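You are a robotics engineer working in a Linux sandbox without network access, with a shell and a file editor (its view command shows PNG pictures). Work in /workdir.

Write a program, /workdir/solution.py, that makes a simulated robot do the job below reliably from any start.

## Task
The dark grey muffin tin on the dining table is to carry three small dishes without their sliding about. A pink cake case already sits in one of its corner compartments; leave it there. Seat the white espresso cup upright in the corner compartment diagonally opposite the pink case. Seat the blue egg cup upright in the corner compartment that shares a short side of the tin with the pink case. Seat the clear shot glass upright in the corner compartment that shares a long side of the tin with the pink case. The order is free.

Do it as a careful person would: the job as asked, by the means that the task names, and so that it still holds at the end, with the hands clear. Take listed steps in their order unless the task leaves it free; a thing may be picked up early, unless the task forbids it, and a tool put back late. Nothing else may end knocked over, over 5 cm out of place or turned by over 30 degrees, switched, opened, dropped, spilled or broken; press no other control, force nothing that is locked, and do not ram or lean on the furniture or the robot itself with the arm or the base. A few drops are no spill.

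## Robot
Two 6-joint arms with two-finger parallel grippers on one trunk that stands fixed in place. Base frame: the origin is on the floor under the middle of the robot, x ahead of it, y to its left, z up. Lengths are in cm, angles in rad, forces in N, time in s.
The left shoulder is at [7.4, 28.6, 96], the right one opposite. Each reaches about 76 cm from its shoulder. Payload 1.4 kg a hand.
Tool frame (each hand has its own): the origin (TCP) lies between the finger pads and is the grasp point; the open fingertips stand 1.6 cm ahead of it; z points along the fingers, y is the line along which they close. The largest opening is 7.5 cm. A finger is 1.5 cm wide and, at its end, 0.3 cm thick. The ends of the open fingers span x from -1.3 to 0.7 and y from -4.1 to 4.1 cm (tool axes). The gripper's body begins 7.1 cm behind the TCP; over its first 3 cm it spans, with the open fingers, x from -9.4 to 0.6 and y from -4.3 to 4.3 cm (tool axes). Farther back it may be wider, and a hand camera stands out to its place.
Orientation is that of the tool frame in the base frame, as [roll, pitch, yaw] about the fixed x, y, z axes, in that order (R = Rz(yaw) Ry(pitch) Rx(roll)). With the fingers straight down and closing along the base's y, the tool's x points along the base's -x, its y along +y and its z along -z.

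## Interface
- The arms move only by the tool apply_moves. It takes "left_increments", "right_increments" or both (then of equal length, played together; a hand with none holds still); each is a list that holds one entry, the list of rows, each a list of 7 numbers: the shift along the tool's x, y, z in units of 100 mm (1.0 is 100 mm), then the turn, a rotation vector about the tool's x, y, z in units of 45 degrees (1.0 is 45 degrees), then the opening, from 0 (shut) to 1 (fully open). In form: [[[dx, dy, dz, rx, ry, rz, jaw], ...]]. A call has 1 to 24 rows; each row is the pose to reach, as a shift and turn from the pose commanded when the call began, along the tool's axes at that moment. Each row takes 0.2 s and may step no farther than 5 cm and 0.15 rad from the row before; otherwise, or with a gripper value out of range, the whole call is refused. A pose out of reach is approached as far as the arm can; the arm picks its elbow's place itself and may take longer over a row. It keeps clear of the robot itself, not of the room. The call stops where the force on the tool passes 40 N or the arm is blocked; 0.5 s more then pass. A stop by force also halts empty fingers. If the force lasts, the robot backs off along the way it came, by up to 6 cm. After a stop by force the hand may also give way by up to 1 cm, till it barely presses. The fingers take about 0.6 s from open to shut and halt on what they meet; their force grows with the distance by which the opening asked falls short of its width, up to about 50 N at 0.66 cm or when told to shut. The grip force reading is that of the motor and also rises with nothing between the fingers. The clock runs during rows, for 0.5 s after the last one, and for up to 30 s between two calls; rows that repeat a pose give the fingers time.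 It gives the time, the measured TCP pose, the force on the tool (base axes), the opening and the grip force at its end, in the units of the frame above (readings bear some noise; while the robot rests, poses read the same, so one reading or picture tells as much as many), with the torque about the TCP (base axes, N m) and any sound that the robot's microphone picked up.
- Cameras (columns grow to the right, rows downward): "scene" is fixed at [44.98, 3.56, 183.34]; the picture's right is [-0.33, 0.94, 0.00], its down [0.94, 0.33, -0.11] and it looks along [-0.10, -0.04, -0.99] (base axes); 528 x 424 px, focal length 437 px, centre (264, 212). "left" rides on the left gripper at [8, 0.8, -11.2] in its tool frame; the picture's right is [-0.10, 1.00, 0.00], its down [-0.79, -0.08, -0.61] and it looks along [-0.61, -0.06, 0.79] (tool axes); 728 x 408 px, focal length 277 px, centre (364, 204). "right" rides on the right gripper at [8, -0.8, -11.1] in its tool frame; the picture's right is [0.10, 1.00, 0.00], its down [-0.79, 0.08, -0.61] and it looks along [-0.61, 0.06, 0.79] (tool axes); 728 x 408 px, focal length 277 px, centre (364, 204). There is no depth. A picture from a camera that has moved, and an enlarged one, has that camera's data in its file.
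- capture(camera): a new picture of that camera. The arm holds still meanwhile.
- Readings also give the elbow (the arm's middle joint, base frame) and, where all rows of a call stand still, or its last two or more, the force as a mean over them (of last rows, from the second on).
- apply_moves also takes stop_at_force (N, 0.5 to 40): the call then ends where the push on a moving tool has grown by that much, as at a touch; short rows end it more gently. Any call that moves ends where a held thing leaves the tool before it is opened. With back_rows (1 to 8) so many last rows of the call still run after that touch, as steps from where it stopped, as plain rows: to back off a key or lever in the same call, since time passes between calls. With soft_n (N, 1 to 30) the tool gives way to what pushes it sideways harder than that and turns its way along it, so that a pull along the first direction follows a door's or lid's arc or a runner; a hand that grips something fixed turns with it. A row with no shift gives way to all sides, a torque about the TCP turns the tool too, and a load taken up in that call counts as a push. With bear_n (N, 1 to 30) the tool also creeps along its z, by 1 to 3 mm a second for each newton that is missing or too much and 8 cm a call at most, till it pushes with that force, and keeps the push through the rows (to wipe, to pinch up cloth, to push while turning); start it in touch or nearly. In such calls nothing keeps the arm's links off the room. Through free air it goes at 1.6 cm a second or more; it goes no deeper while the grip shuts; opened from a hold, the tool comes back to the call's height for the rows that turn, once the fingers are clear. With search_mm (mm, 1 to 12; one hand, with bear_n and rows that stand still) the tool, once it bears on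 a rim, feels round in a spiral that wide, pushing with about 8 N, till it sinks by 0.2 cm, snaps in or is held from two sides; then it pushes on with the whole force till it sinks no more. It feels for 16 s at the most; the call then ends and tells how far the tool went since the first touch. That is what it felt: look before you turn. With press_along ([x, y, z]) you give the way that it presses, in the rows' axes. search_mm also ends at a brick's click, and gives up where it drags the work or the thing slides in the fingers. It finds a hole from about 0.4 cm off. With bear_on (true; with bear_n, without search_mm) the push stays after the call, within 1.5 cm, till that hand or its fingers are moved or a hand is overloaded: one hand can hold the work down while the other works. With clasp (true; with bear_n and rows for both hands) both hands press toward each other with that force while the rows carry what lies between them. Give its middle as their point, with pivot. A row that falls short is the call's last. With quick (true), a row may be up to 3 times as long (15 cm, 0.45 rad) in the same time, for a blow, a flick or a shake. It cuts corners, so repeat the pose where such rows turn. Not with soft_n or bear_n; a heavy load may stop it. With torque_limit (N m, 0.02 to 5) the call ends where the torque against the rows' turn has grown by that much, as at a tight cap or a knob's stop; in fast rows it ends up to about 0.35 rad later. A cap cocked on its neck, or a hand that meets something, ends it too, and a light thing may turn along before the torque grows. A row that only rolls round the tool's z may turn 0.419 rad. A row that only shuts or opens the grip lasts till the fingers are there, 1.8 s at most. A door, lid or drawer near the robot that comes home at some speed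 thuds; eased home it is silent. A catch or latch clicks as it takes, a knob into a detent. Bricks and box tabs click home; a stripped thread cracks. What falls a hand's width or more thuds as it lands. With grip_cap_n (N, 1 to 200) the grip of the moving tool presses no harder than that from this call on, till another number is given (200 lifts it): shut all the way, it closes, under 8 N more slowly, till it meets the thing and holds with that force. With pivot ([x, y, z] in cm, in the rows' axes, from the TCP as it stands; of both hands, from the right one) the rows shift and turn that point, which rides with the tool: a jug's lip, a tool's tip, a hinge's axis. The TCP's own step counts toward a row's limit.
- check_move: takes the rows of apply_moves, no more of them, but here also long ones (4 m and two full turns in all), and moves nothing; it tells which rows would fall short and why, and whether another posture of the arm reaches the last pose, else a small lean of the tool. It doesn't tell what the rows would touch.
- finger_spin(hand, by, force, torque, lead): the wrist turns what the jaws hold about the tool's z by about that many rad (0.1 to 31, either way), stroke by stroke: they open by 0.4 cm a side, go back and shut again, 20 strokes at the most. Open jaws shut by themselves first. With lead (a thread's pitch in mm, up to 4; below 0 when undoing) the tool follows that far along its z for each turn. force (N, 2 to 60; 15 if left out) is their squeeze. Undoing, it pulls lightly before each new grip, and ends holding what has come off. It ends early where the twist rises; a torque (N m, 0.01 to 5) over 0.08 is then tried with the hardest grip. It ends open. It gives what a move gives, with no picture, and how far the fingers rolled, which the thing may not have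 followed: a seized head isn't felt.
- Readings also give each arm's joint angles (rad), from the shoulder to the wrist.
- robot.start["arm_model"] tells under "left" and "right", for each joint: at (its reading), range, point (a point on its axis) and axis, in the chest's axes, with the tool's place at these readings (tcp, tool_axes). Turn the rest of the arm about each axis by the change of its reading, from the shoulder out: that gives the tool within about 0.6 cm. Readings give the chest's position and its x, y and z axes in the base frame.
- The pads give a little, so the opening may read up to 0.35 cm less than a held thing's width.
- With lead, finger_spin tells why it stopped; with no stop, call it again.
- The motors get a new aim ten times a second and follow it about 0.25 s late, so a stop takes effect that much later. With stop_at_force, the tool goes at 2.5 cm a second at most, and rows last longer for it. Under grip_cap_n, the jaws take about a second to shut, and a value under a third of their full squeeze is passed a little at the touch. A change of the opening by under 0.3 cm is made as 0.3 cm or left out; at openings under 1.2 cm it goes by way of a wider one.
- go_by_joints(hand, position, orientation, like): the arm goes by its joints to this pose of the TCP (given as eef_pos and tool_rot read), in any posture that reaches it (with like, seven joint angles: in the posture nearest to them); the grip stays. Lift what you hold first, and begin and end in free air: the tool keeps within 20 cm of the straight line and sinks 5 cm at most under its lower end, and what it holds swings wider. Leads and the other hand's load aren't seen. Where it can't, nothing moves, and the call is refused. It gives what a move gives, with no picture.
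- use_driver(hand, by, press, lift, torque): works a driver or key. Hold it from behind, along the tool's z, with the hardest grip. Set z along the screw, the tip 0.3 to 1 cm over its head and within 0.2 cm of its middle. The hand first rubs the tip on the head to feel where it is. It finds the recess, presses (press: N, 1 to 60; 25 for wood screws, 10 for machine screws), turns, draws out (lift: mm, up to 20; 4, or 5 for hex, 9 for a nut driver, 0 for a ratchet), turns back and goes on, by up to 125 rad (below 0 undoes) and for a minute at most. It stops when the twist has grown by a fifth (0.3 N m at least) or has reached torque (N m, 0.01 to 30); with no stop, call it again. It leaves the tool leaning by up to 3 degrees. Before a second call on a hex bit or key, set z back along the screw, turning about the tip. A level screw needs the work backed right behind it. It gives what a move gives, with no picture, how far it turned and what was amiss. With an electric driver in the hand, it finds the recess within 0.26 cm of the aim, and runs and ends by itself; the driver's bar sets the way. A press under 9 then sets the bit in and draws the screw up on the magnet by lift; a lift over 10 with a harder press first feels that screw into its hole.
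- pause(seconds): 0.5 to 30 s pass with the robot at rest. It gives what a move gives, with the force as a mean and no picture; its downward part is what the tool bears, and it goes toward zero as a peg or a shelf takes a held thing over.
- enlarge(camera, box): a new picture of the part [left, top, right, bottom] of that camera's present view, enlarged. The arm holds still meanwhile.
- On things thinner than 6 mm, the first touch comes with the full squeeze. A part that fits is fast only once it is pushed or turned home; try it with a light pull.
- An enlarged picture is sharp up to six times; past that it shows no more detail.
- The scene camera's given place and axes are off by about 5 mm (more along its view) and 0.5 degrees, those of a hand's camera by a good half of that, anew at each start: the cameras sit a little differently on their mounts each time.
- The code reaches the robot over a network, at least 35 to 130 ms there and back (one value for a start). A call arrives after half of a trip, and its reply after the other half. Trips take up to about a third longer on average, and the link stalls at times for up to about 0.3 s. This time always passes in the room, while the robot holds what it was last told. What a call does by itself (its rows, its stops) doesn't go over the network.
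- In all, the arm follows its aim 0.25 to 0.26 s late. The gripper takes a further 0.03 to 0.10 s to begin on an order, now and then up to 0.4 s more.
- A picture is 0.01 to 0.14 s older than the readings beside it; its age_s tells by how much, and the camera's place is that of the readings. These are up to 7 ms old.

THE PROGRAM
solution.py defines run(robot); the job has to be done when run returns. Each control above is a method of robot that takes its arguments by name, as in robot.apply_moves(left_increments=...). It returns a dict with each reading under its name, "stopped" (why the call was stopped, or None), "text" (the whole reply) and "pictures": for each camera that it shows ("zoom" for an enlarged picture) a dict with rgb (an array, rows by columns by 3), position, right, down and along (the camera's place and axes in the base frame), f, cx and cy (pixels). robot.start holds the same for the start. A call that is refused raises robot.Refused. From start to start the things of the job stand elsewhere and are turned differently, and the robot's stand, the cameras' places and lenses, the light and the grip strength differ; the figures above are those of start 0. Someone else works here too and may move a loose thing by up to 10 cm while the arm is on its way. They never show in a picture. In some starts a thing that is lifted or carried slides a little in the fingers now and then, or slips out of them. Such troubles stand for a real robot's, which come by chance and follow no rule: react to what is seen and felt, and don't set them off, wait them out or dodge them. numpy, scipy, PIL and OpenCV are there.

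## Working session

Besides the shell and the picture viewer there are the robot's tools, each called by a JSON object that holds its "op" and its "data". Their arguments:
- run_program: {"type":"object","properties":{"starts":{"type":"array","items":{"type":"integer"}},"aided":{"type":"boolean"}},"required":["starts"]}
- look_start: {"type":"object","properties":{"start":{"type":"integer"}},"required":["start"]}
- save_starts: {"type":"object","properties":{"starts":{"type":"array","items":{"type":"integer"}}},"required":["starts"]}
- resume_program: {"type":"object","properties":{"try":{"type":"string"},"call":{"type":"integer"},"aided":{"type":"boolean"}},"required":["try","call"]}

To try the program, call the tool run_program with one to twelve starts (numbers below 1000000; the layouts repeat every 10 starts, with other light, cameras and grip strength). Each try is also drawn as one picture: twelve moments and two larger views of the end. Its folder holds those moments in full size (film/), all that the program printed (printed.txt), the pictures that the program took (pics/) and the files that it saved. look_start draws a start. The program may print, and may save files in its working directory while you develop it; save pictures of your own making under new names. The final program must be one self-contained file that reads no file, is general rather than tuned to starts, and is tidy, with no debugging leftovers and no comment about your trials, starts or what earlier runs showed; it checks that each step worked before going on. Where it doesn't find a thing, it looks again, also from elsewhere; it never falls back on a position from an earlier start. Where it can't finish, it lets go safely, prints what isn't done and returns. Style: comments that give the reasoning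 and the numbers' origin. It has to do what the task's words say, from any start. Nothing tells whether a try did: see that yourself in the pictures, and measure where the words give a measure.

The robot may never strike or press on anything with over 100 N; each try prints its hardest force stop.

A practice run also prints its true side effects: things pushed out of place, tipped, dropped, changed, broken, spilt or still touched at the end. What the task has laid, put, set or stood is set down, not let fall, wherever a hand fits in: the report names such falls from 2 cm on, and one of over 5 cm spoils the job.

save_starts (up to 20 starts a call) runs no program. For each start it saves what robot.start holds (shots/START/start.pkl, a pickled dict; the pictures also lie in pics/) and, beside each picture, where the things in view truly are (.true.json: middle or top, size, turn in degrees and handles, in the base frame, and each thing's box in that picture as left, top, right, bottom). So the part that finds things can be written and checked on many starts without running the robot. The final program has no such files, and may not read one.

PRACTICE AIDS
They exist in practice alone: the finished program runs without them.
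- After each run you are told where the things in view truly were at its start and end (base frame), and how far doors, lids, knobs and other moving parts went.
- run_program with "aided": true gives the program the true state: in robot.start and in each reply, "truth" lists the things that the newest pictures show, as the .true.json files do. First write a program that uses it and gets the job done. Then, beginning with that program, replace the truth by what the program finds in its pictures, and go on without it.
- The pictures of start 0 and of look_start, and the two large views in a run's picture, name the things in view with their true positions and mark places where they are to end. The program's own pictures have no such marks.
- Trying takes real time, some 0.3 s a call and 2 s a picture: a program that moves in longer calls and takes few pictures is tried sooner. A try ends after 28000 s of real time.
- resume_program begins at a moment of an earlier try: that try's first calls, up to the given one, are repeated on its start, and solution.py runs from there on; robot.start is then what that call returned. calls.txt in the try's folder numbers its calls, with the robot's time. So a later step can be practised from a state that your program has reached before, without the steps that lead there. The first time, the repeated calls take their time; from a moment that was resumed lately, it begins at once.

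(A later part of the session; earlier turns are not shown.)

```bash
cd /workdir; cat dev/parts/40_arm.py dev/parts/45_plan.py
```

```text
# ------------------------------------------------------------------------------------ the arms

JOINTS = [0, 1, 3, 4, 5, 6]     # the third of the seven readings is no joint
ELBOW, ROLL = 2, 5              # among those six
# How far each joint stays behind its command after a slow move, either way (measured).
FRICTION = np.array([0.0038, 0.0105, 0.0090, 0.0070, 0.0062, 0.0055])
# What the readings may be off by: each joint's angle, and a shift that includes the overhead
# camera's error. These nine numbers tell the hand's true pose within 0.2 cm in any posture.
BIAS_SPREAD = np.append(np.array([0.5, 0.5, 1, 3, 2, 2]) * DEG, (1.5, 1.5, 0.5))
GRIP_N = 20         # some twenty times a dish's weight, and far from harming china or glass
TRAVEL, CARRY, CREEP = 2.7, 1.3, 0.7        # mean cm a row
TURN_CM = 33        # a row may go 5 cm or 0.15 rad, so a radian counts as this many cm

# The hand as balls (x, y, z, radius in the tool frame), from overhead pictures of it. A finger
# is a flat wedge with a heel that stands far out; its y counts from its gripping face.
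FINGER_BALLS = np.array([
    (-0.35, 0.15, 1.4, 0.2), (0.35, 0.15, 1.4, 0.2), (-1.1, 0.2, 0.5, 0.25), (0.4, 0.25, 0.2, 0.3),
    (-1.9, 0.25, -0.4, 0.3), (0.3, 0.35, -1.2, 0.4), (-3.0, 0.35, -1.5, 0.45),
    (-4.3, 0.5, -2.7, 0.6), (0.1, 0.6, -2.8, 0.7), (-6.3, 0.9, -4.4, 1.0), (-8.7, 1.1, -5.2, 1.1),
    (-3.0, 1.1, -5.0, 1.2), (-0.3, 1.1, -5.2, 1.2)])
BODY_BALLS = np.array([
    (-8.0, 0, -7.5, 2.0), (-1.0, 0, -7.0, 1.8), (-4.5, 0, -8.0, 3.2), (-4.5, 0, -12.0, 3.4),
    (-4.5, 0, -16.6, 4.8), (2.0, 0, -12.0, 0.8), (5.0, 0, -12.0, 0.8), (8.0, 0, -12.0, 2.0)])


def hand_balls(gap):
    """Middles and radii of the hand's balls. The radii include a margin that grows with the
    distance from the fingertips, as the camera watches only those."""
    finger = FINGER_BALLS + (0, gap / 2, 0, 0)
    balls = np.vstack([finger, finger * (1, -1, 1, 1), BODY_BALLS])
    return balls[:, :3], balls[:, 3] + 0.1 + 0.05 * norm((balls[:, :3] - FINGERTIP)[:, ::2])


def least_squares(matrix, wanted):
    """Solves one or many linear systems, slightly damped for where they are singular."""
    square = inverted(matrix) @ matrix + 1e-4 * np.eye(matrix.shape[-1])
    return np.linalg.solve(square, inverted(matrix) @ wanted[..., None])[..., 0]


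def pose_error(tcp, axes, at, at_axes):
    """The shift and the turn that lead from the second pose to the first."""
    return np.concatenate([tcp - at, rotvec_of(axes @ inverted(at_axes))], -1)


def tool_axes(yaw, lean):
    """Fingers down, then leaned outward by `lean` toward the heading `yaw`."""
    return turn(yaw * UP) @ turn((0, -lean, 0)) @ np.diag([-1.0, 1.0, -1.0])


class Arm:
    """One arm. `tcp` and `axes` are the hand's pose as best known: the readings, corrected by
    what its camera has seen. Goals are given in the same terms."""

    def __init__(self, robot, side):
        self.robot, self.side = robot, side
        start, model = robot.start, robot.start["arm_model"][side]
        chest, chest_axes = np.array(start["chest position"]), np.array(start["chest axes"])
        self.joint_points = np.array(model["point"])[JOINTS] @ chest_axes + chest
        self.joint_axes = unit(np.array(model["axis"])[JOINTS] @ chest_axes)
        self.model_joints = np.array(model["at"])[JOINTS]
        self.model_pose = (np.array(model["tcp"]) @ chest_axes + chest,
                           turn(rotvec_of((np.array(model["tool_axes"]) @ chest_axes).T)))
        self.low, self.high = (np.array(model["range"])[JOINTS] + (0.03, -0.03)).T
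        # The elbow is straight at 0.24. Near to that, its friction reads as a force of 40 N.
        self.low[ELBOW] = 0.7
        self.base = self.joint_points[0]

        self.bias, self.doubt = np.zeros(9), np.diag(BIAS_SPREAD ** 2)
        self.aligned = False                                # whether the bias has been measured
        self.friction, self.sag = FRICTION, np.zeros(6)     # each joint's lag
        self.jaw = 1.0
        self.held = None                                    # a dish's pose in the tool frame
        self.take_readings(start)
        self.commanded = self.joints

        view = View(start["pictures"][side])
        self.camera_place = (view.place - self.tcp) @ self.axes     # as given (tool frame)
        self.camera_axes = self.axes.T @ view.axes
        self.camera_shift, self.camera_score = np.zeros(3), 0.0     # as found from the fingers

    # -- state

    def take_readings(self, reply):
        self.joints = np.array(reply[self.side + "_joint angles"])[JOINTS]
        self.gap = reply[self.side + "_finger_gap"]
        self.follow(np.array(reply[self.side + "_eef_pos"]),
                    Rotation.from_euler("xyz", reply[self.side + "_tool_rot"]).as_matrix())

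    def follow(self, tcp, axes):
        """Take on the joint angles that give this reading; it is finer than their own."""
        for _ in range(4):
            *at, jacobian = self.forward(self.joints)
            self.joints = self.joints + least_squares(jacobian, pose_error(tcp, axes, *at))

    @property
    def tcp(self):
        return self.pose_at(self.joints)[0]

    @property
    def axes(self):
        return self.pose_at(self.joints)[1]

    @property
    def load(self):
        """Where the held dish is in the room."""
        return self.held.in_room(self.tcp, self.axes)

    def grips(self, dish):
        """Whether the gap fits the dish. It tapers by up to 0.6 cm, and the pads give 0.35."""
        return -1.1 < self.gap - 2 * dish.radius < 0.5

    def bearing(self, point):
        return np.arctan2(point[..., 1] - self.base[1], point[..., 0] - self.base[0])

    # -- kinematics, for one pose or for many at once

    def forward(self, joints):
        """The place and axes that the readings give at these joint angles, and the Jacobian."""
        rotation, shift, lines = np.eye(3), np.zeros(3), []
        for point, axis, angle in zip(self.joint_points, self.joint_axes,
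                                      (joints - self.model_joints).T):
            point, axis = rotation @ point + shift, rotation @ axis
            lines.append((point, axis))
            step = turn(axis * angle[..., None])
            rotation, shift = step @ rotation, rotated(step, shift - point) + point
        tcp = rotation @ self.model_pose[0] + shift
        columns = [np.concatenate(np.broadcast_arrays(np.cross(axis, tcp - point), axis), -1)
                   for point, axis in lines]
        return tcp, rotation @ self.model_pose[1], np.stack(columns, -1)

    def pose_at(self, joints):
        """As forward, but where the hand truly is."""
        tcp, axes, jacobian = self.forward(joints + self.bias[:6])
        return tcp + self.bias[6:], axes, jacobian

    def joints_for(self, tcp, axes):
        """Joint angles (elbow up) for a pose. Where a joint is at its end, the hand keeps to
        the place and leans instead; NaN if even that does not do."""
        joints = np.zeros(tcp.shape[:-1] + (6,)) + (0.0, 0.6, 1.7, 0.7, np.pi / 2, 0.0)
        sense = np.sign(self.joint_axes[0, 2])      # the arms are mirror images
        roll = self.bearing(tcp) - np.arctan2(-axes[..., 0, 1], axes[..., 1, 1])
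        joints[..., 0] = sense * self.bearing(tcp)
        joints[..., ROLL] = sense * ((roll + np.pi) % (2 * np.pi) - np.pi)
        for _ in range(14):
            joints = np.clip(joints, self.low, self.high)
            *at, jacobian = self.pose_at(joints)
            error = pose_error(tcp, axes, *at)
            step = least_squares(jacobian, error)
            stuck = np.where(step < 0, joints <= self.low, joints >= self.high)
            step = least_squares(jacobian * ~stuck[..., None, :], error)
            joints += step / np.maximum(1, np.abs(step).max(-1, keepdims=True) / 0.4)
        near = (norm(error[..., :3]) < 0.1) & (norm(error[..., 3:]) < 0.4)
        return np.where(near[..., None], np.clip(joints, self.low, self.high), np.nan)

    def leeway(self, joints):
        """How far the tightest joint is from its end."""
        return np.minimum(joints - self.low, self.high - joints).min(-1)

    # -- moving

    def play(self, rows):
        """Play rows; a call that ends early is a trouble."""
        reply = self.robot.apply_moves(**{self.side + "_increments": [rows]}, grip_cap_n=GRIP_N)
        self.take_readings(reply)
        if reply["stopped"] or "out of reach" in reply["text"]:
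            self.commanded = self.joints
            raise Trouble(reply["stopped"] or "the arm falls short")

    def send(self, path, pace):
        """Command a smooth move through some joint angles. Rows that are worked out from joint
        angles cannot be out of reach."""
        path = np.vstack([self.commanded, path])
        if np.isnan(path).any():
            raise Trouble("a pose is out of reach")
        path = np.linspace(path[:-1], path[1:], 10, axis=1).reshape(-1, 6)
        places, rotations, _ = self.forward(path)
        swings = norm(rotvec_of(inverted(rotations[:-1]) @ rotations[1:]))
        steps = np.maximum(norm(np.diff(places, axis=0)), TURN_CM * swings)
        marks = np.append(0, np.cumsum(steps + 1e-6))
        # A call has up to 24 rows. It eases in and out, so its top speed is 1.57 times the mean.
        calls = int(np.ceil(marks[-1] / pace / 22))
        count = int(np.ceil(marks[-1] / pace / calls)) + 2
        ease = (1 - np.cos(np.linspace(0, np.pi, count + 1)[1:])) / 2
        for call in range(calls):
            at = (call + ease) / calls * marks[-1]
            joints = np.stack([np.interp(at, marks, column) for column in path.T], 1)
            place, rotation, _ = self.forward(joints)
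            start, axes, _ = self.forward(self.commanded)
            self.play(np.column_stack([(place - start) @ axes / 10,
                                       rotvec_of(axes.T @ rotation) / (np.pi / 4),
                                       np.full(count, self.jaw)]).tolist())
            self.commanded = joints[-1]

    def move(self, tcp, axes, pace=TRAVEL, within=None, via=()):
        """Go to a pose, directly or `via` others. With `within` (cm), correct until the
        readings are that near to it.

        Friction holds each joint back by a fixed angle, 6 mm at the tool in all, so the command
        leads the goal by that angle in the direction that the joint has to turn.
        """
        goal = self.joints_for(tcp, axes)
        via = [self.joints_for(*pose) + self.sag for pose in via]
        for _ in range(3):
            before = self.joints #DBG
            way = np.sign(goal - self.joints) * (np.abs(goal - self.joints) > 0.0015)
            lead = np.where(way != 0, self.sag + way * self.friction, self.commanded - self.joints)
            self.send(np.clip([*via, goal + lead], self.low, self.high), pace)
            miss = norm(self.tcp - tcp)
            log(f"   move {self.side} {np.round(tcp, 1)} miss {np.round(self.tcp - tcp, 2)} gap {self.gap} elbow {self.joints[2]:.2f}") #DBG
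            log_joints(self, before, goal, goal + lead, within) #DBG
            if within is None:
                return
            if miss > 1.5:
                raise Trouble("the arm is held up")
            # What a joint falls short by is mostly sag, which changes with posture and load.
            short = goal - self.joints
            self.sag = np.clip(self.sag + 0.7 * (way != 0) * short, -0.02, 0.02)
            self.friction = np.clip(self.friction + 0.2 * way * short, FRICTION / 3, 1.5 * FRICTION)
            if miss < within:
                return
            via, pace = [], CREEP

    def relax(self):
        """Take back the push on whatever the hand has met."""
        self.send(self.joints + self.sag, CREEP)

    def back_off(self, distance):
        """Draw the hand back along its fingers."""
        self.move(self.tcp - distance * self.axes[:, 2], self.axes, CARRY)

    def set_gap(self, gap):
        self.jaw = float(np.clip(gap / FULL_GAP, 0, 1))
        self.play([[0.0] * 6 + [self.jaw]] * 3)

    # -- seeing

    def find_fingers(self, view):
        """Learn where the camera sits on the hand from the open fingers' outline. The picture
        with the clearest outline counts, as the dark fingers are faint in front of the tin."""
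        view.place, view.axes = self.camera_place, self.camera_axes     # in the tool frame
        fit = fit_contour(view, finger_contour, FINGERTIP, (1e-4,) * 3 + (0.3,) * 3,
                          (3, 2, 1.3, 1.3), 2000)
        log(f"   fingers {fit.score:.2f} {np.round(-fit.motion[3:], 2)}") #DBG
        if fit.score > max(self.camera_score, 0.5):
            self.camera_shift, self.camera_score = -fit.motion[3:], fit.score

    def pose_camera(self, view):
        """Give a view its camera's corrected pose."""
        view.place = self.tcp + self.axes @ (self.camera_place + self.camera_shift)
        view.axes = self.axes @ self.camera_axes

    def hide_hand(self, view):
        """Blank out the hand in a picture of its own camera."""
        root = [(0.9, 7.2, -5.6), (0.9, 3.75, -5.6), (-6.5, 3.75, -5.2)]
        finger = np.vstack([FINGER_OUTLINE, root]) - (0, (FULL_GAP - self.gap) / 2, 0)
        palm = np.array([(x, y, z) for x in (-9.4, 0.6) for y in (-6, 6) for z in (-5.6, -9)])
        for points in (finger, finger * (1, -1, 1), palm):
            view.hide(points @ self.axes.T + self.tcp, int(view.f / 90))

    def hide_arm(self, view):
        """Blank out the parked arm in an overhead picture; its elbow is 30 cm above its base."""
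        hand = hand_balls(FULL_GAP)[0] @ self.axes.T + self.tcp
        view.hide(np.vstack([hand, self.base, self.base + 30 * UP]), int(5 * view.scale(self.tcp)))

    def look(self):
        view = View(self.robot.capture(camera=self.side)["pictures"][self.side])
        # The picture brings the newest readings along, in the form of its camera's pose.
        rotation = view.axes @ self.camera_axes.T
        self.follow(view.place - rotation @ self.camera_place, rotation)
        if self.gap > FULL_GAP - 0.1 and self.camera_score < 0.9:
            self.find_fingers(view)
        self.pose_camera(view)
        self.hide_hand(view)
        return view

    def look_closely(self, view, pose):
        """An enlarged picture of a dish that is expected at `pose`."""
        zoom = enlarge(self.robot, self.side, view, pose.middle, 5.5)
        if zoom is not None:
            self.hide_hand(zoom)
        return zoom

    def align(self, view, tin, poses):
        """Correct the hand's pose, and the view's, by the wells that the view shows.
        Returns whether they fit, or None if too little of them is in view to tell."""
        clear = view.copy()
        for pose in poses:
            clear.hide(pose.hull(), 4)
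        rims = tin.rims([index for index in WELLS if index != CASE.well])
        wells = clear.shows(rims[0]).sum() / RIM_POINTS
        if wells < (1.2 if self.aligned else 3.5):
            return None
        # At first the hand is off by up to 6 degrees and the overhead camera by up to 2 cm.
        if self.aligned:
            spread, blurs = np.repeat([0.6 * DEG, 0.4], 3), (5, 3, 3, 2, 2, 1.3)
        else:
            spread, blurs = np.repeat([3.0 * DEG, 1.2], 3), (8, 8, 5, 5, 3, 3, 2, 2, 1.3)
        fit = fit_contour(clear, lambda _eye: rims, self.tcp, spread, blurs)
        log(f"   align {self.side} {fit.score:.2f} n{fit.count} rot {np.round(fit.motion[:3] / DEG, 1)} shift {np.round(fit.motion[3:], 2)}") #DBG
        show("tin", clear, fit.apply(rims[0])) #DBG
        if fit.score < 0.6:     # a true fit scores 0.75 to 0.95
            return False if wells > 2.5 else None

        # A Kalman filter's step. Five wells tell the pose within 0.1 cm and 0.2 degrees; the
        # bias is allowed to drift a little, as the joints bend with posture and load.
        tcp, axes, jacobian = self.pose_at(self.joints)
        effect = np.hstack([jacobian, np.eye(6, 3)])
        noise = np.diag(np.repeat([0.1, 0.2 * DEG], 3) ** 2) * 5 / wells
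        doubt = self.doubt + np.diag(np.repeat([0.03 * DEG, 0.08], (6, 3)) ** 2)
        gain = doubt @ effect.T @ np.linalg.inv(effect @ doubt @ effect.T + noise)
        self.bias = self.bias + gain @ pose_error(fit.undo(tcp), fit.rotation.T @ axes, tcp, axes)
        self.doubt, self.aligned = doubt - gain @ effect @ doubt, True
        self.pose_camera(view)
        return True


# ------------------------------------------------------------------------------------ planning

ROLLS = np.arange(0, 360, 15) * DEG
PITCHES = np.arange(-180, 180, 5) * DEG
# Kinds of grip: how far below the rim the pads sit, how far the fingertips reach beyond the
# dish's axis, and a cost. The first is the firmest; the short ones fit into a well.
BITES = ((0.4, 1.25, 0.0), (1.0, 1.25, 0.1), (1.6, 1.25, 0.2), (2.6, 1.25, 0.6),
         (0.5, 0.75, 1.2), (1.7, 0.75, 1.2))
LEAST_SLACK, SLACK = 0.4, 0.75      # between each open finger and the dish
APPROACH = 6.0                      # straight run of the hand along its fingers
CLUTTER_COST = 100.0                # more than any sum of other costs


@dataclass
class Hold:
    """A pose of the hand that has a dish between its fingers."""
    cost: float
    arm: Arm
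    grip: Pose          # the dish in the tool frame
    tcp: np.ndarray
    axes: np.ndarray
    gap: float          # as wide as the fingers may open there

    def fitted_to(self, pose):
        """The hand's place and axes for the same grip, if the dish is at `pose`."""
        axes = turn_onto(self.axes @ self.grip.axis, pose.axis) @ self.axes
        return pose.rim - axes @ self.grip.rim, axes


class Planner:
    """Chooses how to grip a dish and where to put it.

    The fingers always close across the dish. A grip is then the fingers' angle to its axis and
    their place along it, and the hand is still free to roll round that axis. One grip has to
    serve at both ends of a move. If none leads to the seat, the dish is stood on the table
    first, and if even that is impossible it is laid down in a handier direction.
    """

    def __init__(self, room, arms, dish):
        self.room, self.arms, self.dish = room, arms, dish
        axes = -np.stack([np.sin(PITCHES), 0 * PITCHES, np.cos(PITCHES)], 1)
        self.grips = [Pose(dish, FINGERTIP - beyond * UP + depth * axis, axis)
                      for depth, beyond, _ in BITES for axis in axes]
        # Looking along a dish's axis, the camera cannot tell how it is tilted.
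        end_on = np.abs(axes @ unit(arms[0].camera_place)) > np.cos(25 * DEG)
        self.grip_costs = np.concatenate([cost + 3 * end_on for _, _, cost in BITES])
        self._holds, self._stages = {}, [[(room.tin.seat(dish), 0.0)]]

    def holds(self, arm, pose, grips):
        """For each grip, the best way for an arm to hold the dish at `pose`. The cost of one
        that hits something or is out of reach is infinite."""
        frames = inverted(np.array([grip.frame() for grip in grips]))
        axes = (pose.frame() @ turn(ROLLS[:, None] * UP) @ frames[:, None]).reshape(-1, 3, 3)
        tcps = pose.rim - rotated(axes, np.repeat([grip.rim for grip in grips], len(ROLLS), 0))
        costs, spare = np.full(len(axes), np.inf), np.zeros(len(axes))
        lean = angle_between(axes[:, :, 2], -UP)
        keep = np.flatnonzero((lean < 65 * DEG) & (norm(tcps - arm.base) < 76))
        middles, radii = hand_balls(2 * (self.dish.radius + LEAST_SLACK))
        spare[keep] = np.inf
        for back in (0, 1.5, 3.5, APPROACH):
            balls = tcps[keep, None] + (middles - back * UP) @ inverted(axes[keep])
            room = (self.room.clearance(balls, self.dish) - radii).min(1)
            spare[keep] = np.minimum(spare[keep], room)
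            keep = keep[room > 0]
        if len(keep):
            tcp, rotation = tcps[keep], axes[keep]
            joints = arm.joints_for(tcp, rotation)
            easy = arm.leeway(joints) > 0.1
            for away in (4 * UP, -APPROACH * rotation[:, :, 2]):
                easy &= arm.leeway(arm.joints_for(tcp + away, rotation)) > 0
            balls = tcp[:, None] + middles @ inverted(rotation)
            cluttered = (self.room.clutter_clearance(balls) < radii + 1).any(1)
            # Each term is 1 where it begins to be awkward: a leaning hand, a slanted grip, a
            # rolled wrist, a stretched elbow and a tight place.
            cost = ((lean[keep] / (45 * DEG)) ** 2 + (rotation[:, 2, 1] / np.sin(25 * DEG)) ** 2
                    + (joints[:, 5] / (100 * DEG)) ** 2
                    + (np.maximum(1.3 - joints[:, 2], 0) / 0.6) ** 2
                    + (np.maximum(0.6 - spare[keep], 0) / 0.6) ** 2 + CLUTTER_COST * cluttered)
            costs[keep[easy]] = cost[easy]
        gaps = 2 * (self.dish.radius + np.clip(LEAST_SLACK + spare, LEAST_SLACK, SLACK))
        best = costs.reshape(len(grips), -1).argmin(1) + len(ROLLS) * np.arange(len(grips))
        return [Hold(costs[k], arm, grip, tcps[k], axes[k], gaps[k])
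                for k, grip in zip(best, grips)]

    def all_holds(self, arm, pose):
        if (arm, pose) not in self._holds:
            self._holds[arm, pose] = self.holds(arm, pose, self.grips)
        return self._holds[arm, pose]

    def link(self, start, goal):
        """The cost of the cheapest move from one pose to another, and its hold at the start."""
        best = np.inf, None
        # A long way from the dish's middle, the grip has to bear a torque when the dish lies.
        lever = max(np.sin(start.tilt), np.sin(goal.tilt)) * np.array(
            [norm(grip.middle - FINGERTIP + UP) for grip in self.grips])
        for arm in self.arms:
            picks = self.all_holds(arm, start)
            costs = self.grip_costs + (lever / 2.5) ** 2 + [hold.cost for hold in picks]
            if np.isfinite(costs).any():
                costs += [hold.cost for hold in self.all_holds(arm, goal)]
            if costs.min() < best[0]:
                best = costs.min(), picks[costs.argmin()]
        return best

    def stage(self, steps):
        """Poses that are this many moves from the seat, each with the cost of those moves."""
        while len(self._stages) <= steps:
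            later = [entry for stage in self._stages for entry in stage]
            axes = [UP] if len(self._stages) == 1 else LYING_AXES[::3]
            poses = [Pose.around(self.dish, spot, axis).on_table() for axis in axes
                     for arm in self.arms for spot in self.room.free_spots(self.dish, arm.base)]
            costs = [min(self.link(pose, goal)[0] + rest for goal, rest in later) for pose in poses]
            self._stages.append([entry for entry in zip(poses, costs) if np.isfinite(entry[1])])
        return self._stages[steps]

    def best_move(self, offer):
        """The goal and the hold of the move that leaves the fewest more to do. offer(goal)
        gives the cost and the hold for going there."""
        best = np.inf, None, None
        for steps in range(3):
            for goal, rest in self.stage(steps):
                cost, hold = offer(goal)
                if cost + rest < best[0]:
                    best = cost + rest, goal, hold
            if best[0] < CLUTTER_COST:
                break
        if best[1] is None:
            raise Trouble(f"no way to move the {self.dish.name} is within reach")
        log(f"   PLAN stage {steps} cost {best[0]:.1f} goal {np.round(best[1].middle, 1)} tilt {best[1].tilt / DEG:.0f} {best[2].arm.side} grip {np.round(best[2].grip.rim, 1)} pitch {np.arctan2(*-best[2].grip.axis[::2]) / DEG:.0f} z {np.round(best[2].axes[:, 2], 2)} y {np.round(best[2].axes[:, 1], 2)} gap {best[2].gap:.1f}") #DBG
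        return best[1:]

    def pick(self, pose):
        """The hold with which to pick the dish up."""
        if not any(np.isfinite(hold.cost) for arm in self.arms
                   for hold in self.all_holds(arm, pose)):
            raise Trouble(f"the fingers cannot get at the {self.dish.name}")
        return self.best_move(lambda goal: self.link(pose, goal))[1]

    def put(self, arm):
        """Where to put the dish as it now sits in the hand, and the hold there. Set down with
        a tilt of up to 8 degrees it rights itself, which helps where room is short."""
        tilts = np.array([0, -4, 4, -8, 8]) * DEG
        grips = [Pose.around(self.dish, arm.held.middle, turn((0, tilt, 0)) @ arm.held.axis)
                 for tilt in tilts]

        def offer(goal):
            holds = self.holds(arm, goal, grips)
            costs = (tilts / (3 * DEG)) ** 2 + [hold.cost for hold in holds]
            return costs.min(), holds[costs.argmin()]

        return self.best_move(offer)


def route(room, arm, tcp, axes):
    """Poses on the way to a goal, raised just enough to clear everything; so the first may
    lie above the hand, and the last above the goal.

    The joints turn evenly, as that stays within reach however far the hand has to turn. A dish
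    is carried low, to keep its fall short if it slips."""
    joints = np.linspace(arm.joints_for(arm.tcp, arm.axes), arm.joints_for(tcp, axes), 30)
    if np.isnan(joints).any():
        raise Trouble("a pose is out of reach")
    places, rotations = arm.pose_at(joints)
    middles, radii = hand_balls(arm.gap)
    held = arm.held
    if held is not None:
        hull = held.hull()
        middles, radii = np.vstack([middles, hull]), np.append(radii, np.full(len(hull), 0.4))
    radii = radii + (2.5 if held is None else 1.0)      # a moving hand strays from its path
    balls = places[:, None] + middles @ inverted(rotations)
    lowest = (balls[..., 2] - radii).min(1)
    for level in TABLE_Z + np.arange(0.05, 20, 0.2):
        lift = (np.maximum(np.linspace(*lowest[[0, -1]], len(lowest)), level) - lowest)[:, None]
        lifted = balls + lift[..., None] * UP
        clear = room.clearance(lifted, held and held.dish)
        if held is None:
            clear = np.minimum(clear, room.clutter_clearance(lifted))
        if (clear > radii).all():
            break
    return list(zip(places + lift * UP, rotations))
```

```bash
cd /workdir; cat dev/parts/50_job.py dev/parts/90_debug.py; cat dev/build.sh dev/scen.py
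```

```text
# ------------------------------------------------------------------------------------- the job

# The far seat first, so that the hand need not reach over the glass.
DISHES = (CUP, GLASS, EGG_CUP)
# Middles of the squares, 22 cm wide, in which the table is searched for a lost dish.
TILES = at_height(grid((42, 64), (-44, -22, 0, 22, 44)).reshape(-1, 2), TIN_TOP_Z + 1)
ROUNDS = 30         # four if all goes well; a fall costs up to four more
MOST_FAILURES = 6   # with one dish, or with the survey


class Job:
    def __init__(self, robot):
        self.robot = robot
        self.arms = [Arm(robot, "left"), Arm(robot, "right")]
        self.room = self.first_view = None
        self.last_seen = {}         # each dish's latest pose, also in a hand
        self.seated = set()         # seen from near in their seats, and not moved since
        self.fresh = set()          # those of them that were seen after the latest grip
        self.failures = Counter()   # by dish; None stands for the survey

    # -- going places

    def travel(self, arm, tcp, axes):
        """Go over everything to a pose, or with a dish in hand to a place just above it."""
        path = route(self.room, arm, tcp, axes)
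        if path[0][0][2] > arm.tcp[2] + 1:
            arm.move(*path[0], CARRY)
        arm.move(*path[-1], TRAVEL if arm.held is None else CARRY, via=path[1:-1])
        if arm.held is None and path[-1][0][2] > tcp[2] + 1:
            arm.move(tcp, axes, CARRY)

    def park(self, arm, swing=50 * DEG):
        """Take the hand out of the overhead camera's way, at the height where it began."""
        yaw = np.sign(arm.base[1]) * swing
        tcp, axes = at_height(arm.base + 27 * heading(yaw), 98), tool_axes(yaw / 2, 15 * DEG)
        if norm(arm.tcp - tcp) < 3:
            return
        if arm.tcp[2] > 92 or self.room is None:
            arm.move(tcp, axes)
        else:
            self.travel(arm, tcp, axes)

    def face(self, arm, point, distance):
        """Point the open hand at a place from that far away, as steeply as the arm can."""
        for other in self.arms:
            if other is not arm:
                self.park(other)
        axes = np.array([tool_axes(arm.bearing(point), lean) for lean in np.arange(10, 51, 5) * DEG])
        tcps = point - distance * axes[:, :, 2]
        easy = np.flatnonzero(arm.leeway(arm.joints_for(tcps, axes)) > 0.15)
        if not len(easy):
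            raise Trouble("a place is out of reach")
        self.travel(arm, tcps[easy[0]], axes[easy[0]])

    def align(self, arm):
        """Before an arm's first work, learn over the tin what its readings are off by."""
        tin = self.room.tin
        for nearer, distance in ((4, 14), (7, 18), (10, 13)):
            if arm.aligned:
                return
            self.face(arm, tin.centre - nearer * heading(arm.bearing(tin.centre)), distance)
            arm.align(arm.look(), tin, self.room.poses.values())
        if not arm.aligned:
            raise Trouble(f"the {arm.side} camera does not make out the tin")

    def nearest_arm(self, point):
        arm = min(self.arms, key=lambda arm: norm(point - arm.base))
        self.align(arm)
        return arm

    # -- finding

    def survey(self):
        """Find the tin and the dishes from above, with the hands out of the way."""
        for swing in np.array([50, 80, 30]) * DEG:
            for arm in self.arms:
                self.park(arm, swing)
            view = View(self.robot.capture(camera="scene")["pictures"]["scene"])
            tin = find_tin(view)
            if tin is not None:
                break
        else:
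            raise Trouble("the tin with the pink case is not to be seen")
        log("SURVEY tin", np.round(tin.centre, 2), np.round(tin.axes[0], 3)) #DBG
        self.first_view = self.first_view or view
        room = Room(view, tin)
        self.seated = {dish for dish in self.seated if self.is_still_seated(room, dish)}
        room.poses.update({dish: self.last_seen[dish] for dish in self.seated})
        # What is found is blanked out for the rest, so the plainest dish comes first.
        for search in (self.confirm, self.search):
            for dish in (EGG_CUP, CUP, GLASS):
                pose = None if dish in room.poses else search(room, dish)
                if pose is not None:
                    # From so far away the distance is unsure, but the dish rests on something.
                    room.poses[dish] = room.settled(room.dropped(pose, pose.middle - view.place))
        room.map_clutter()
        self.room = room
        self.last_seen.update(room.poses)

    def from_above(self, room, pose):
        return room.blank(enlarge(self.robot, "scene", room.overhead, pose.middle, 8), pose.dish)

    def is_still_seated(self, room, dish):
        """Whether later work has left a seated dish as it was."""
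        pose = self.last_seen[dish]
        return room.is_seated(pose) and (dish in self.fresh or fit_dish(
            self.from_above(room, pose), pose, 1 * DEG, 0.3, room.tin)[1] > LIKELY)

    def confirm(self, room, dish):
        """The dish's pose, if it plainly is where it was last seen."""
        if dish not in self.last_seen:
            return None
        pose = self.last_seen[dish]
        pose, evidence = fit_dish(self.from_above(room, pose), pose, 2 * DEG, 0.4, room.tin)
        return pose if evidence > SURE else None

    def search(self, room, dish):
        """The dish's likeliest pose, if any. It is sought where the table has changed since the
        start, however it may lie there, and wherever there is a ring like its rim."""
        view = room.blank(room.overhead, dish)
        found = [(None, LIKELY)]
        for place in changed_places(view, self.first_view):
            guess = Pose.around(dish, place, UP)
            found.append(identify(self.from_above(room, guess), room.tin, guess, 3.0))
        for guess in standing_guesses(view, room.tin, dish)[:4]:
            if best_of(found)[1] < SURE:
                found.append(fit_dish(self.from_above(room, guess), guess, 2 * DEG, 0.4, room.tin))
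        return best_of(found)[0]

    def sweep(self, dish):
        """Look for a dish with the hands' cameras where the overhead one shows none."""
        last = self.last_seen.get(dish, self.room.tin.seat(dish)).middle
        for tile in [at_height(last, TILES[0, 2]), *TILES[np.argsort(norm(TILES - last))]]:
            try:
                arm = self.nearest_arm(tile)
                self.face(arm, tile, 18)
            except Trouble:
                continue
            view = arm.look()
            arm.align(view, self.room.tin, self.room.poses.values())
            blanked = self.room.blank(view, dish)
            for shift in at_height(grid((-8, 0, 8), (-8, 0, 8)).reshape(-1, 2), 0):
                for guess in any_guesses(blanked, self.room.tin, dish, tile + shift, 4.2, 5.0)[:1]:
                    zoom = self.room.blank(arm.look_closely(view, guess), dish)
                    pose, score = identify(zoom, self.room.tin, guess)
                    if score > SURE:
                        return self.note(pose)
        raise Trouble(f"the {dish.name} is not to be found")

    def note(self, pose):
        self.room.poses[pose.dish] = self.last_seen[pose.dish] = self.room.settled(pose)
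        return self.room.poses[pose.dish]

    def sight(self, arm, pose, tilt, shift):
        """Measure a dish with the hand's camera, near where it is expected. If it does not fit
        well, or `tilt` is None, it is tried every way round."""
        view = arm.look()
        arm.align(view, self.room.tin, [*self.room.others(pose.dish), pose])
        zoom = self.room.blank(arm.look_closely(view, pose), pose.dish)
        found = fit_dish(zoom, pose, tilt or 8 * DEG, shift, self.room.tin)
        if tilt is None or found[1] < LIKELY:
            found = best_of([found, identify(zoom, self.room.tin, pose, 2.0)])
        if found[1] < LIKELY:
            raise Trouble(f"the {pose.dish.name} is not where it was")
        return found[0]

    # -- handling

    def advance(self, dish):
        """Bring a dish one move nearer to its seat, or see that it is there."""
        log("ADVANCE", dish.name) #DBG
        pose = self.room.poses.get(dish) or self.sweep(dish)
        arm = self.nearest_arm(pose.middle)
        self.face(arm, pose.middle, 11)
        plain = pose.tilt == 0      # it stands on the table
        pose = self.note(self.sight(arm, pose, 1 * DEG if plain else None, 0.8))
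        if not self.room.is_seated(pose):
            seat = self.room.tin.seat(dish)
            if any(other.clearance(seat.hull()).min() < 0 for other in self.room.others(dish)):
                raise Trouble(f"something is in the way of the {dish.name}")
            pose = self.shift(pose)
        if self.room.is_seated(pose):
            self.seated.add(dish)
            self.fresh.add(dish)

    def shift(self, pose):
        """Pick a dish up and put it down. Returns its pose as seen afterwards."""
        planner = Planner(self.room, self.arms, pose.dish)
        hold = planner.pick(pose)
        if not hold.arm.aligned:
            self.align(hold.arm)
            planner = Planner(self.room, self.arms, pose.dish)
            hold = planner.pick(pose)
        arm = hold.arm
        for other in self.arms:
            if other is not arm:
                self.park(other)
        self.fresh.clear()
        self.grip(hold, pose)
        try:
            goal, put = self.carry(planner, arm)
            self.set_down(goal, put)
        except (Trouble, self.robot.Refused):
            self.put_back(pose, hold)
            raise
        pose = self.note(self.sight(arm, self.last_seen[pose.dish], 4 * DEG, 0.4))
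        if norm(pose.middle - goal.middle) > 2.5 or angle_between(pose.axis, goal.axis) > 0.5:
            raise Trouble(f"the {pose.dish.name} did not stay as it was put")
        return pose

    def grip(self, hold, pose):
        """Close in on a dish step by step and grip it."""
        arm, planned = hold.arm, pose
        tcp, axes = hold.fitted_to(pose)
        self.travel(arm, tcp - APPROACH * axes[:, 2], axes)
        arm.set_gap(hold.gap)
        for back in (3.0, 0, 0, 0, None):
            seen = self.sight(arm, pose, 1 * DEG if planned.tilt == 0 else 3 * DEG, 0.4)
            # The plan's margins hold only near to what it was made for.
            if norm(seen.middle - planned.middle) > 2 or angle_between(seen.axis, planned.axis) > 0.3:
                self.note(seen)
                raise Trouble(f"the {pose.dish.name} is not as it seemed")
            pose = Pose(pose.dish, seen.rim, self.room.settled(seen).axis)
            tcp, axes = hold.fitted_to(pose)
            # A pad is 1.5 cm wide; within a third of that it bears on the dish's widest part.
            off = norm(tcp - arm.tcp)
            log("   grip error", np.round((arm.tcp - tcp) @ axes, 2)) #DBG
            if off < (0.3 if back is not None else 0.5):
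                break
            if back is None:
                raise Trouble("the hand does not settle on its place")
            arm.move(tcp - back * axes[:, 2], axes, CREEP, within=0.4 if back else 0.25)
        held = pose.in_hand(arm.tcp, arm.axes)
        arm.set_gap(0)
        log("   gap", arm.gap) #DBG
        if not arm.grips(pose.dish):
            self.let_go(arm, hold.gap)
            raise Trouble(f"the fingers have missed the {pose.dish.name}")
        arm.held = held.centred()

    def watch(self, arm):
        """Measure the dish in the hand, as it may slide there. Returns whether the wells are
        where they should be, or None if they are out of view."""
        dish, tin = arm.held.dish, self.room.tin
        if not arm.grips(dish):
            raise Trouble(f"the {dish.name} has slipped")
        view = arm.look()
        fits = arm.align(view, tin, [*self.room.others(dish), arm.load])
        zoom = self.room.blank(arm.look_closely(view, arm.load), dish)
        if zoom is None:
            return fits
        # In the tool frame: the dish can slide and swing between the pads, but not across them.
        zoom.place, zoom.axes = (zoom.place - arm.tcp) @ arm.axes, arm.axes.T @ zoom.axes
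        held = arm.held.centred()
        for swing, slide, tries in ((3, 0.2, 3000), (14, 0.6, 8000)):
            seen, evidence = fit_dish(zoom, held, np.array([1, swing, 1]) * DEG,
                                      (slide, 0.04, slide), pivot=np.zeros(3), tries=tries)
            if evidence > LIKELY and seen.clearance(FINGERTIP / 2) < 0:
                arm.held = seen
                break
        log("   held", np.round(arm.held.rim, 2), np.round(arm.held.axis, 2)) #DBG
        return fits

    def carry(self, planner, arm):
        """Lift the dish and take it over its goal. Returns the goal and the hold there."""
        goal, put = planner.put(arm)
        arm.move(*route(self.room, arm, put.tcp, put.axes)[0], CARRY)
        self.watch(arm)
        for _ in range(3):
            before = arm.held.axis
            goal, put = planner.put(arm)
            self.travel(arm, put.tcp, put.axes)
            if self.watch(arm) is False and self.room.tin.distance(goal.middle) < 0:
                raise Trouble("the tin is not where it was")
            if angle_between(before, arm.held.axis) < 3 * DEG:
                break
        return goal, put

    def set_down(self, goal, hold):
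        """Lower the dish, steering by what the camera sees of it and of the tin, and let go
        once it is seen to be down."""
        arm = hold.arm
        # The arm gives 1 cm to 5 N, so aiming a little too low is a light touch. Away from the
        # tin the hand's height is less sure.
        if self.room.tin.distance(goal.middle) < 0:
            heights, near = (TIN_TOP_Z + 0.7 - goal.bottom, 1.0, -0.25), 0.4
        else:
            heights, near = (1.0, -0.6), 0.8
        for _ in range(3):
            for height in heights:
                dish = arm.held.in_room(np.zeros(3), hold.axes)
                tcp = at_height(goal.foot - dish.foot, goal.bottom - dish.bottom + height)
                arm.move(tcp, hold.axes, CREEP, within=0.3 if height > 0 else None)
                self.watch(arm)
            log("   down", np.round(arm.load.foot - goal.foot, 2)) #DBG
            if arm.load.bottom < goal.bottom + near:
                self.let_go(arm, hold.gap)
                return
        raise Trouble(f"the {goal.dish.name} does not go down")

    def let_go(self, arm, gap):
        """Open the fingers and draw the hand back along them."""
        arm.relax()
        if arm.held is not None:
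            self.last_seen[arm.held.dish], arm.held = arm.load, None
        arm.set_gap(gap)
        arm.move(arm.tcp - APPROACH * arm.axes[:, 2], arm.axes, CARRY)
        arm.set_gap(FULL_GAP)

    def put_back(self, pose, hold):
        """End a move that has gone wrong: if the dish is still in the hand, return it."""
        arm = hold.arm
        if arm.held is not None:
            arm.set_gap(0)      # gives the fingers time to shut, if the dish is gone
            if arm.grips(pose.dish):
                self.travel(arm, hold.tcp, hold.axes)
                self.watch(arm)
                self.set_down(pose, hold)

    def free_hands(self):
        """Leave the hands open and above everything. A dish that could not even be put back is
        lowered onto whatever is under it, so that it does not fall."""
        for arm in self.arms:
            if arm.held is not None and arm.grips(arm.held.dish):
                with suppress(Trouble, self.robot.Refused):
                    floor = TIN_TOP_Z if self.room.tin.distance(arm.load.middle) < 1 else TABLE_Z
                    arm.move(arm.tcp + min(floor - arm.load.bottom, 0) * UP, arm.axes, CREEP)
                with suppress(Trouble, self.robot.Refused):
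                    self.let_go(arm, FULL_GAP)
            if arm.held is not None:
                self.last_seen[arm.held.dish], arm.held = self.room.dropped(arm.load), None
            with suppress(Trouble, self.robot.Refused):
                if arm.tcp[2] < 87:     # the fingertips may be among the dishes
                    arm.move(arm.tcp - APPROACH * arm.axes[:, 2], arm.axes, CARRY)
                if arm.jaw < 1:
                    arm.set_gap(FULL_GAP)

    def next_dish(self):
        """The dish to work on; after a failure the others get their turn first."""
        left = [dish for dish in DISHES
                if dish not in self.seated and self.failures[dish] < MOST_FAILURES]
        return min(left, key=lambda dish: self.failures[dish], default=None)


def run(robot):
    robot = Spy(robot) #DBG
    job = Job(robot)
    for _ in range(ROUNDS):
        dish = None
        try:
            job.survey()
            dish = job.next_dish()
            if dish is None:
                break
            job.advance(dish)
        except (Trouble, robot.Refused) as trouble:
            print(f"Starting afresh, as {trouble}.")
            log("TROUBLE", trouble) #DBG
            job.failures[dish] += 1
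            job.free_hands()
        if job.failures[None] >= MOST_FAILURES:
            break
    for dish in DISHES:
        if dish not in job.seated:
            print(f"Not done: the {dish.name} was not seen upright in its compartment.")




def log(*a):
    with open("log.txt", "a") as f:
        print(*a, file=f)


_shown = [0]
def show(tag, view, points):
    import os
    os.makedirs("dbg", exist_ok=True)
    im = view.rgb.copy()
    im[view.free == 0] //= 2
    for p in view.project(points):
        if abs(p).max() < 3000:
            cv2.circle(im, (int(p[0] * 8), int(p[1] * 8)), 8, (0, 255, 0), -1, cv2.LINE_AA, 3)
    cv2.putText(im, f"{_shown[0]} c{Spy.calls} {tag}", (4, view.size[1] - 8), 0, 0.7, (255, 255, 0), 2)
    cv2.imwrite(f"dbg/{_shown[0]:03d}.jpg", im[..., ::-1], [cv2.IMWRITE_JPEG_QUALITY, 85])
    log(f"      [dbg {_shown[0]} call {Spy.calls}]")
    _shown[0] += 1


class Spy:
    calls = 0
    truth = {}
    def __init__(self, robot):
        self.r, self.start, self.Refused, self.last = robot, robot.start, robot.Refused, {}
        self.note(robot.start)
    def note(self, reply):
        import json
        for t in reply.get("truth") or []:
            if "centre" in t and t["name"] in ("espresso cup", "shot glass", "egg cup", "muffin tin", "cake case"):
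                now = (*t["centre"], t["tilt"])
                Spy.truth[t["name"]] = t
                if self.last.get(t["name"]) != now:
                    self.last[t["name"]] = now
                    log(f"      TRUTH {t['name']} {t['centre']} tilt {t['tilt']} c{Spy.calls}")
        if Spy.truth:
            with open("truth.jsonl", "a") as f:
                print(json.dumps([Spy.calls, Spy.truth]), file=f)
        for line in reply["text"].split("\n"):
            if "sound" in line or "heard" in line:
                log("      TEXT", line)
        if reply.get("stopped"):
            log("      STOPPED", reply["stopped"], f"c{Spy.calls}", reply.get("left_finger_gap"), reply.get("right_finger_gap"))
    def __getattr__(self, name):
        def call(**kw):
            Spy.calls += 1
            reply = getattr(self.r, name)(**kw)
            self.note(reply)
            return reply
        return call


def show_map(room):
    v = room.overhead.copy()
    v.rgb = v.rgb.copy()
    v.rgb[room.to_rough == 0] //= 2
    v.rgb[room.to_clutter == 0] = (255, 0, 0)
    v.rgb[room.to_strays == 0] = (255, 0, 255)
    show("clutter", v, np.vstack([room.free_spots(EGG_CUP, np.array([6, y, 92])) for y in (30, -30)] + [p.hull()[-16:] for p in room.poses.values()]))


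def log_joints(arm, before, goal, command, within):
    import json
    with open("joints.jsonl", "a") as f:
        print(json.dumps([arm.side, arm.held and arm.held.dish.name, within, before.tolist(), goal.tolist(), command.tolist(), arm.joints.tolist()]), file=f)


_dumped = {}
def dump_fit(view, pose, tilt, shift, tin, pivot, tries, found, evidence):
    import os, pickle, sys
    os.makedirs("fits", exist_ok=True)
    key = (Spy.calls, view.rgb.shape)
    png = None
    if key not in _dumped:
        _dumped[key] = len(_dumped)
        cv2.imwrite(f"fits/{_dumped[key]:03d}.png", view.rgb[..., ::-1])
    pack = lambda p: (p.dish.name, p.rim, p.axis)
    f, callers = sys._getframe(2), []
    while f is not None and len(callers) < 6:
        callers.append(f.f_code.co_name); f = f.f_back
    with open("fits/fits.pkl", "ab") as out:
        pickle.dump(dict(img=_dumped[key], call=Spy.calls, place=view.place, axes=view.axes, f=view.f, centre=view.centre,
                         free=cv2.imencode(".png", view.free)[1], pose=pack(pose), found=pack(found), evidence=evidence,
                         tilt=tilt, shift=shift, tin=tin and (tin.centre, tin.axes), pivot=pivot, tries=tries,
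                         truth=dict(Spy.truth), callers=callers), out)
#!/bin/bash
# dev build: with debug lines. "final": strip them. "scen MODES": add the practice scenario.
cd /workdir
if [ "$1" = final ]; then cat dev/parts/[1-8]*.py | grep -v '#DBG' | sed -e :a -e '/^\n*$/{$d;N;ba' -e '}' > solution.py
else cat dev/parts/*.py > solution.py; fi
if [ "$1" = scen ]; then sed "s/= MODES/= $2/" dev/scen.py >> solution.py; fi
cat dev/parts/*.py > dev/lib.py
python3 -m py_compile solution.py && wc -l solution.py


# Practice only: lets each dish go once in an awkward way, so that the recovery can be tried.
SCEN_MODES = MODES
_carry = Job.carry
_count = Counter()


def _awkward(self, planner, arm):
    dish = arm.held.dish
    _count[dish] += 1
    if _count[dish] > 1:
        return _carry(self, planner, arm)
    rng = np.random.default_rng(int(self.robot.start["pictures"]["scene"]["rgb"].sum()) + len(dish.name))
    goal, put = planner.put(arm)
    start = arm.load
    arm.move(*route(self.room, arm, put.tcp, put.axes)[0], CARRY)
    mode = rng.choice(SCEN_MODES)
    for _ in range(300):
        if mode == "table":
            tilt, place, floor = rng.uniform(30, 50) * DEG, start.middle + 2 * heading(rng.uniform(-1.5, 1.5)), TABLE_Z + 0.3
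            way = rng.uniform(-2.0, 2.0)
        else:
            tilt, floor, way = rng.uniform(0, 35) * DEG, TIN_TOP_Z + 1.2, rng.uniform(-np.pi, np.pi)
            place = start.middle + rng.uniform(0.45, 1.15) * (goal.middle - start.middle) + rng.normal(size=3) * 1.5
            if self.room.tin.distance(place) > 0.5:
                continue
        axis = np.sin(tilt) * heading(way) + np.cos(tilt) * UP
        pose = Pose.around(dish, place, axis)
        pose = pose.shifted((floor - pose.bottom) * UP)
        if min(o.clearance(pose.hull()).min() for o in self.room.others(dish)) < 1 or self.room.tin.clearance(pose.hull()).min() < 0.3:
            continue
        hold = planner.holds(arm, pose, [arm.held])[0]
        if hold.cost < 50:
            break
    else:
        return _carry(self, planner, arm)
    log(f"SCEN {mode} {dish.name} at {np.round(pose.middle, 1)} tilt {tilt / DEG:.0f} way {way / DEG:.0f}")
    self.travel(arm, hold.tcp, hold.axes)
    arm.move(hold.tcp, hold.axes, CREEP)
    arm.set_gap(FULL_GAP)
    raise Trouble("SCEN let go")


Job.carry = _awkward
_put_back = Job.put_back
Job.put_back = lambda self, pose, hold: _put_back(self, pose, hold) if hold.arm.jaw == 0 else None
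```

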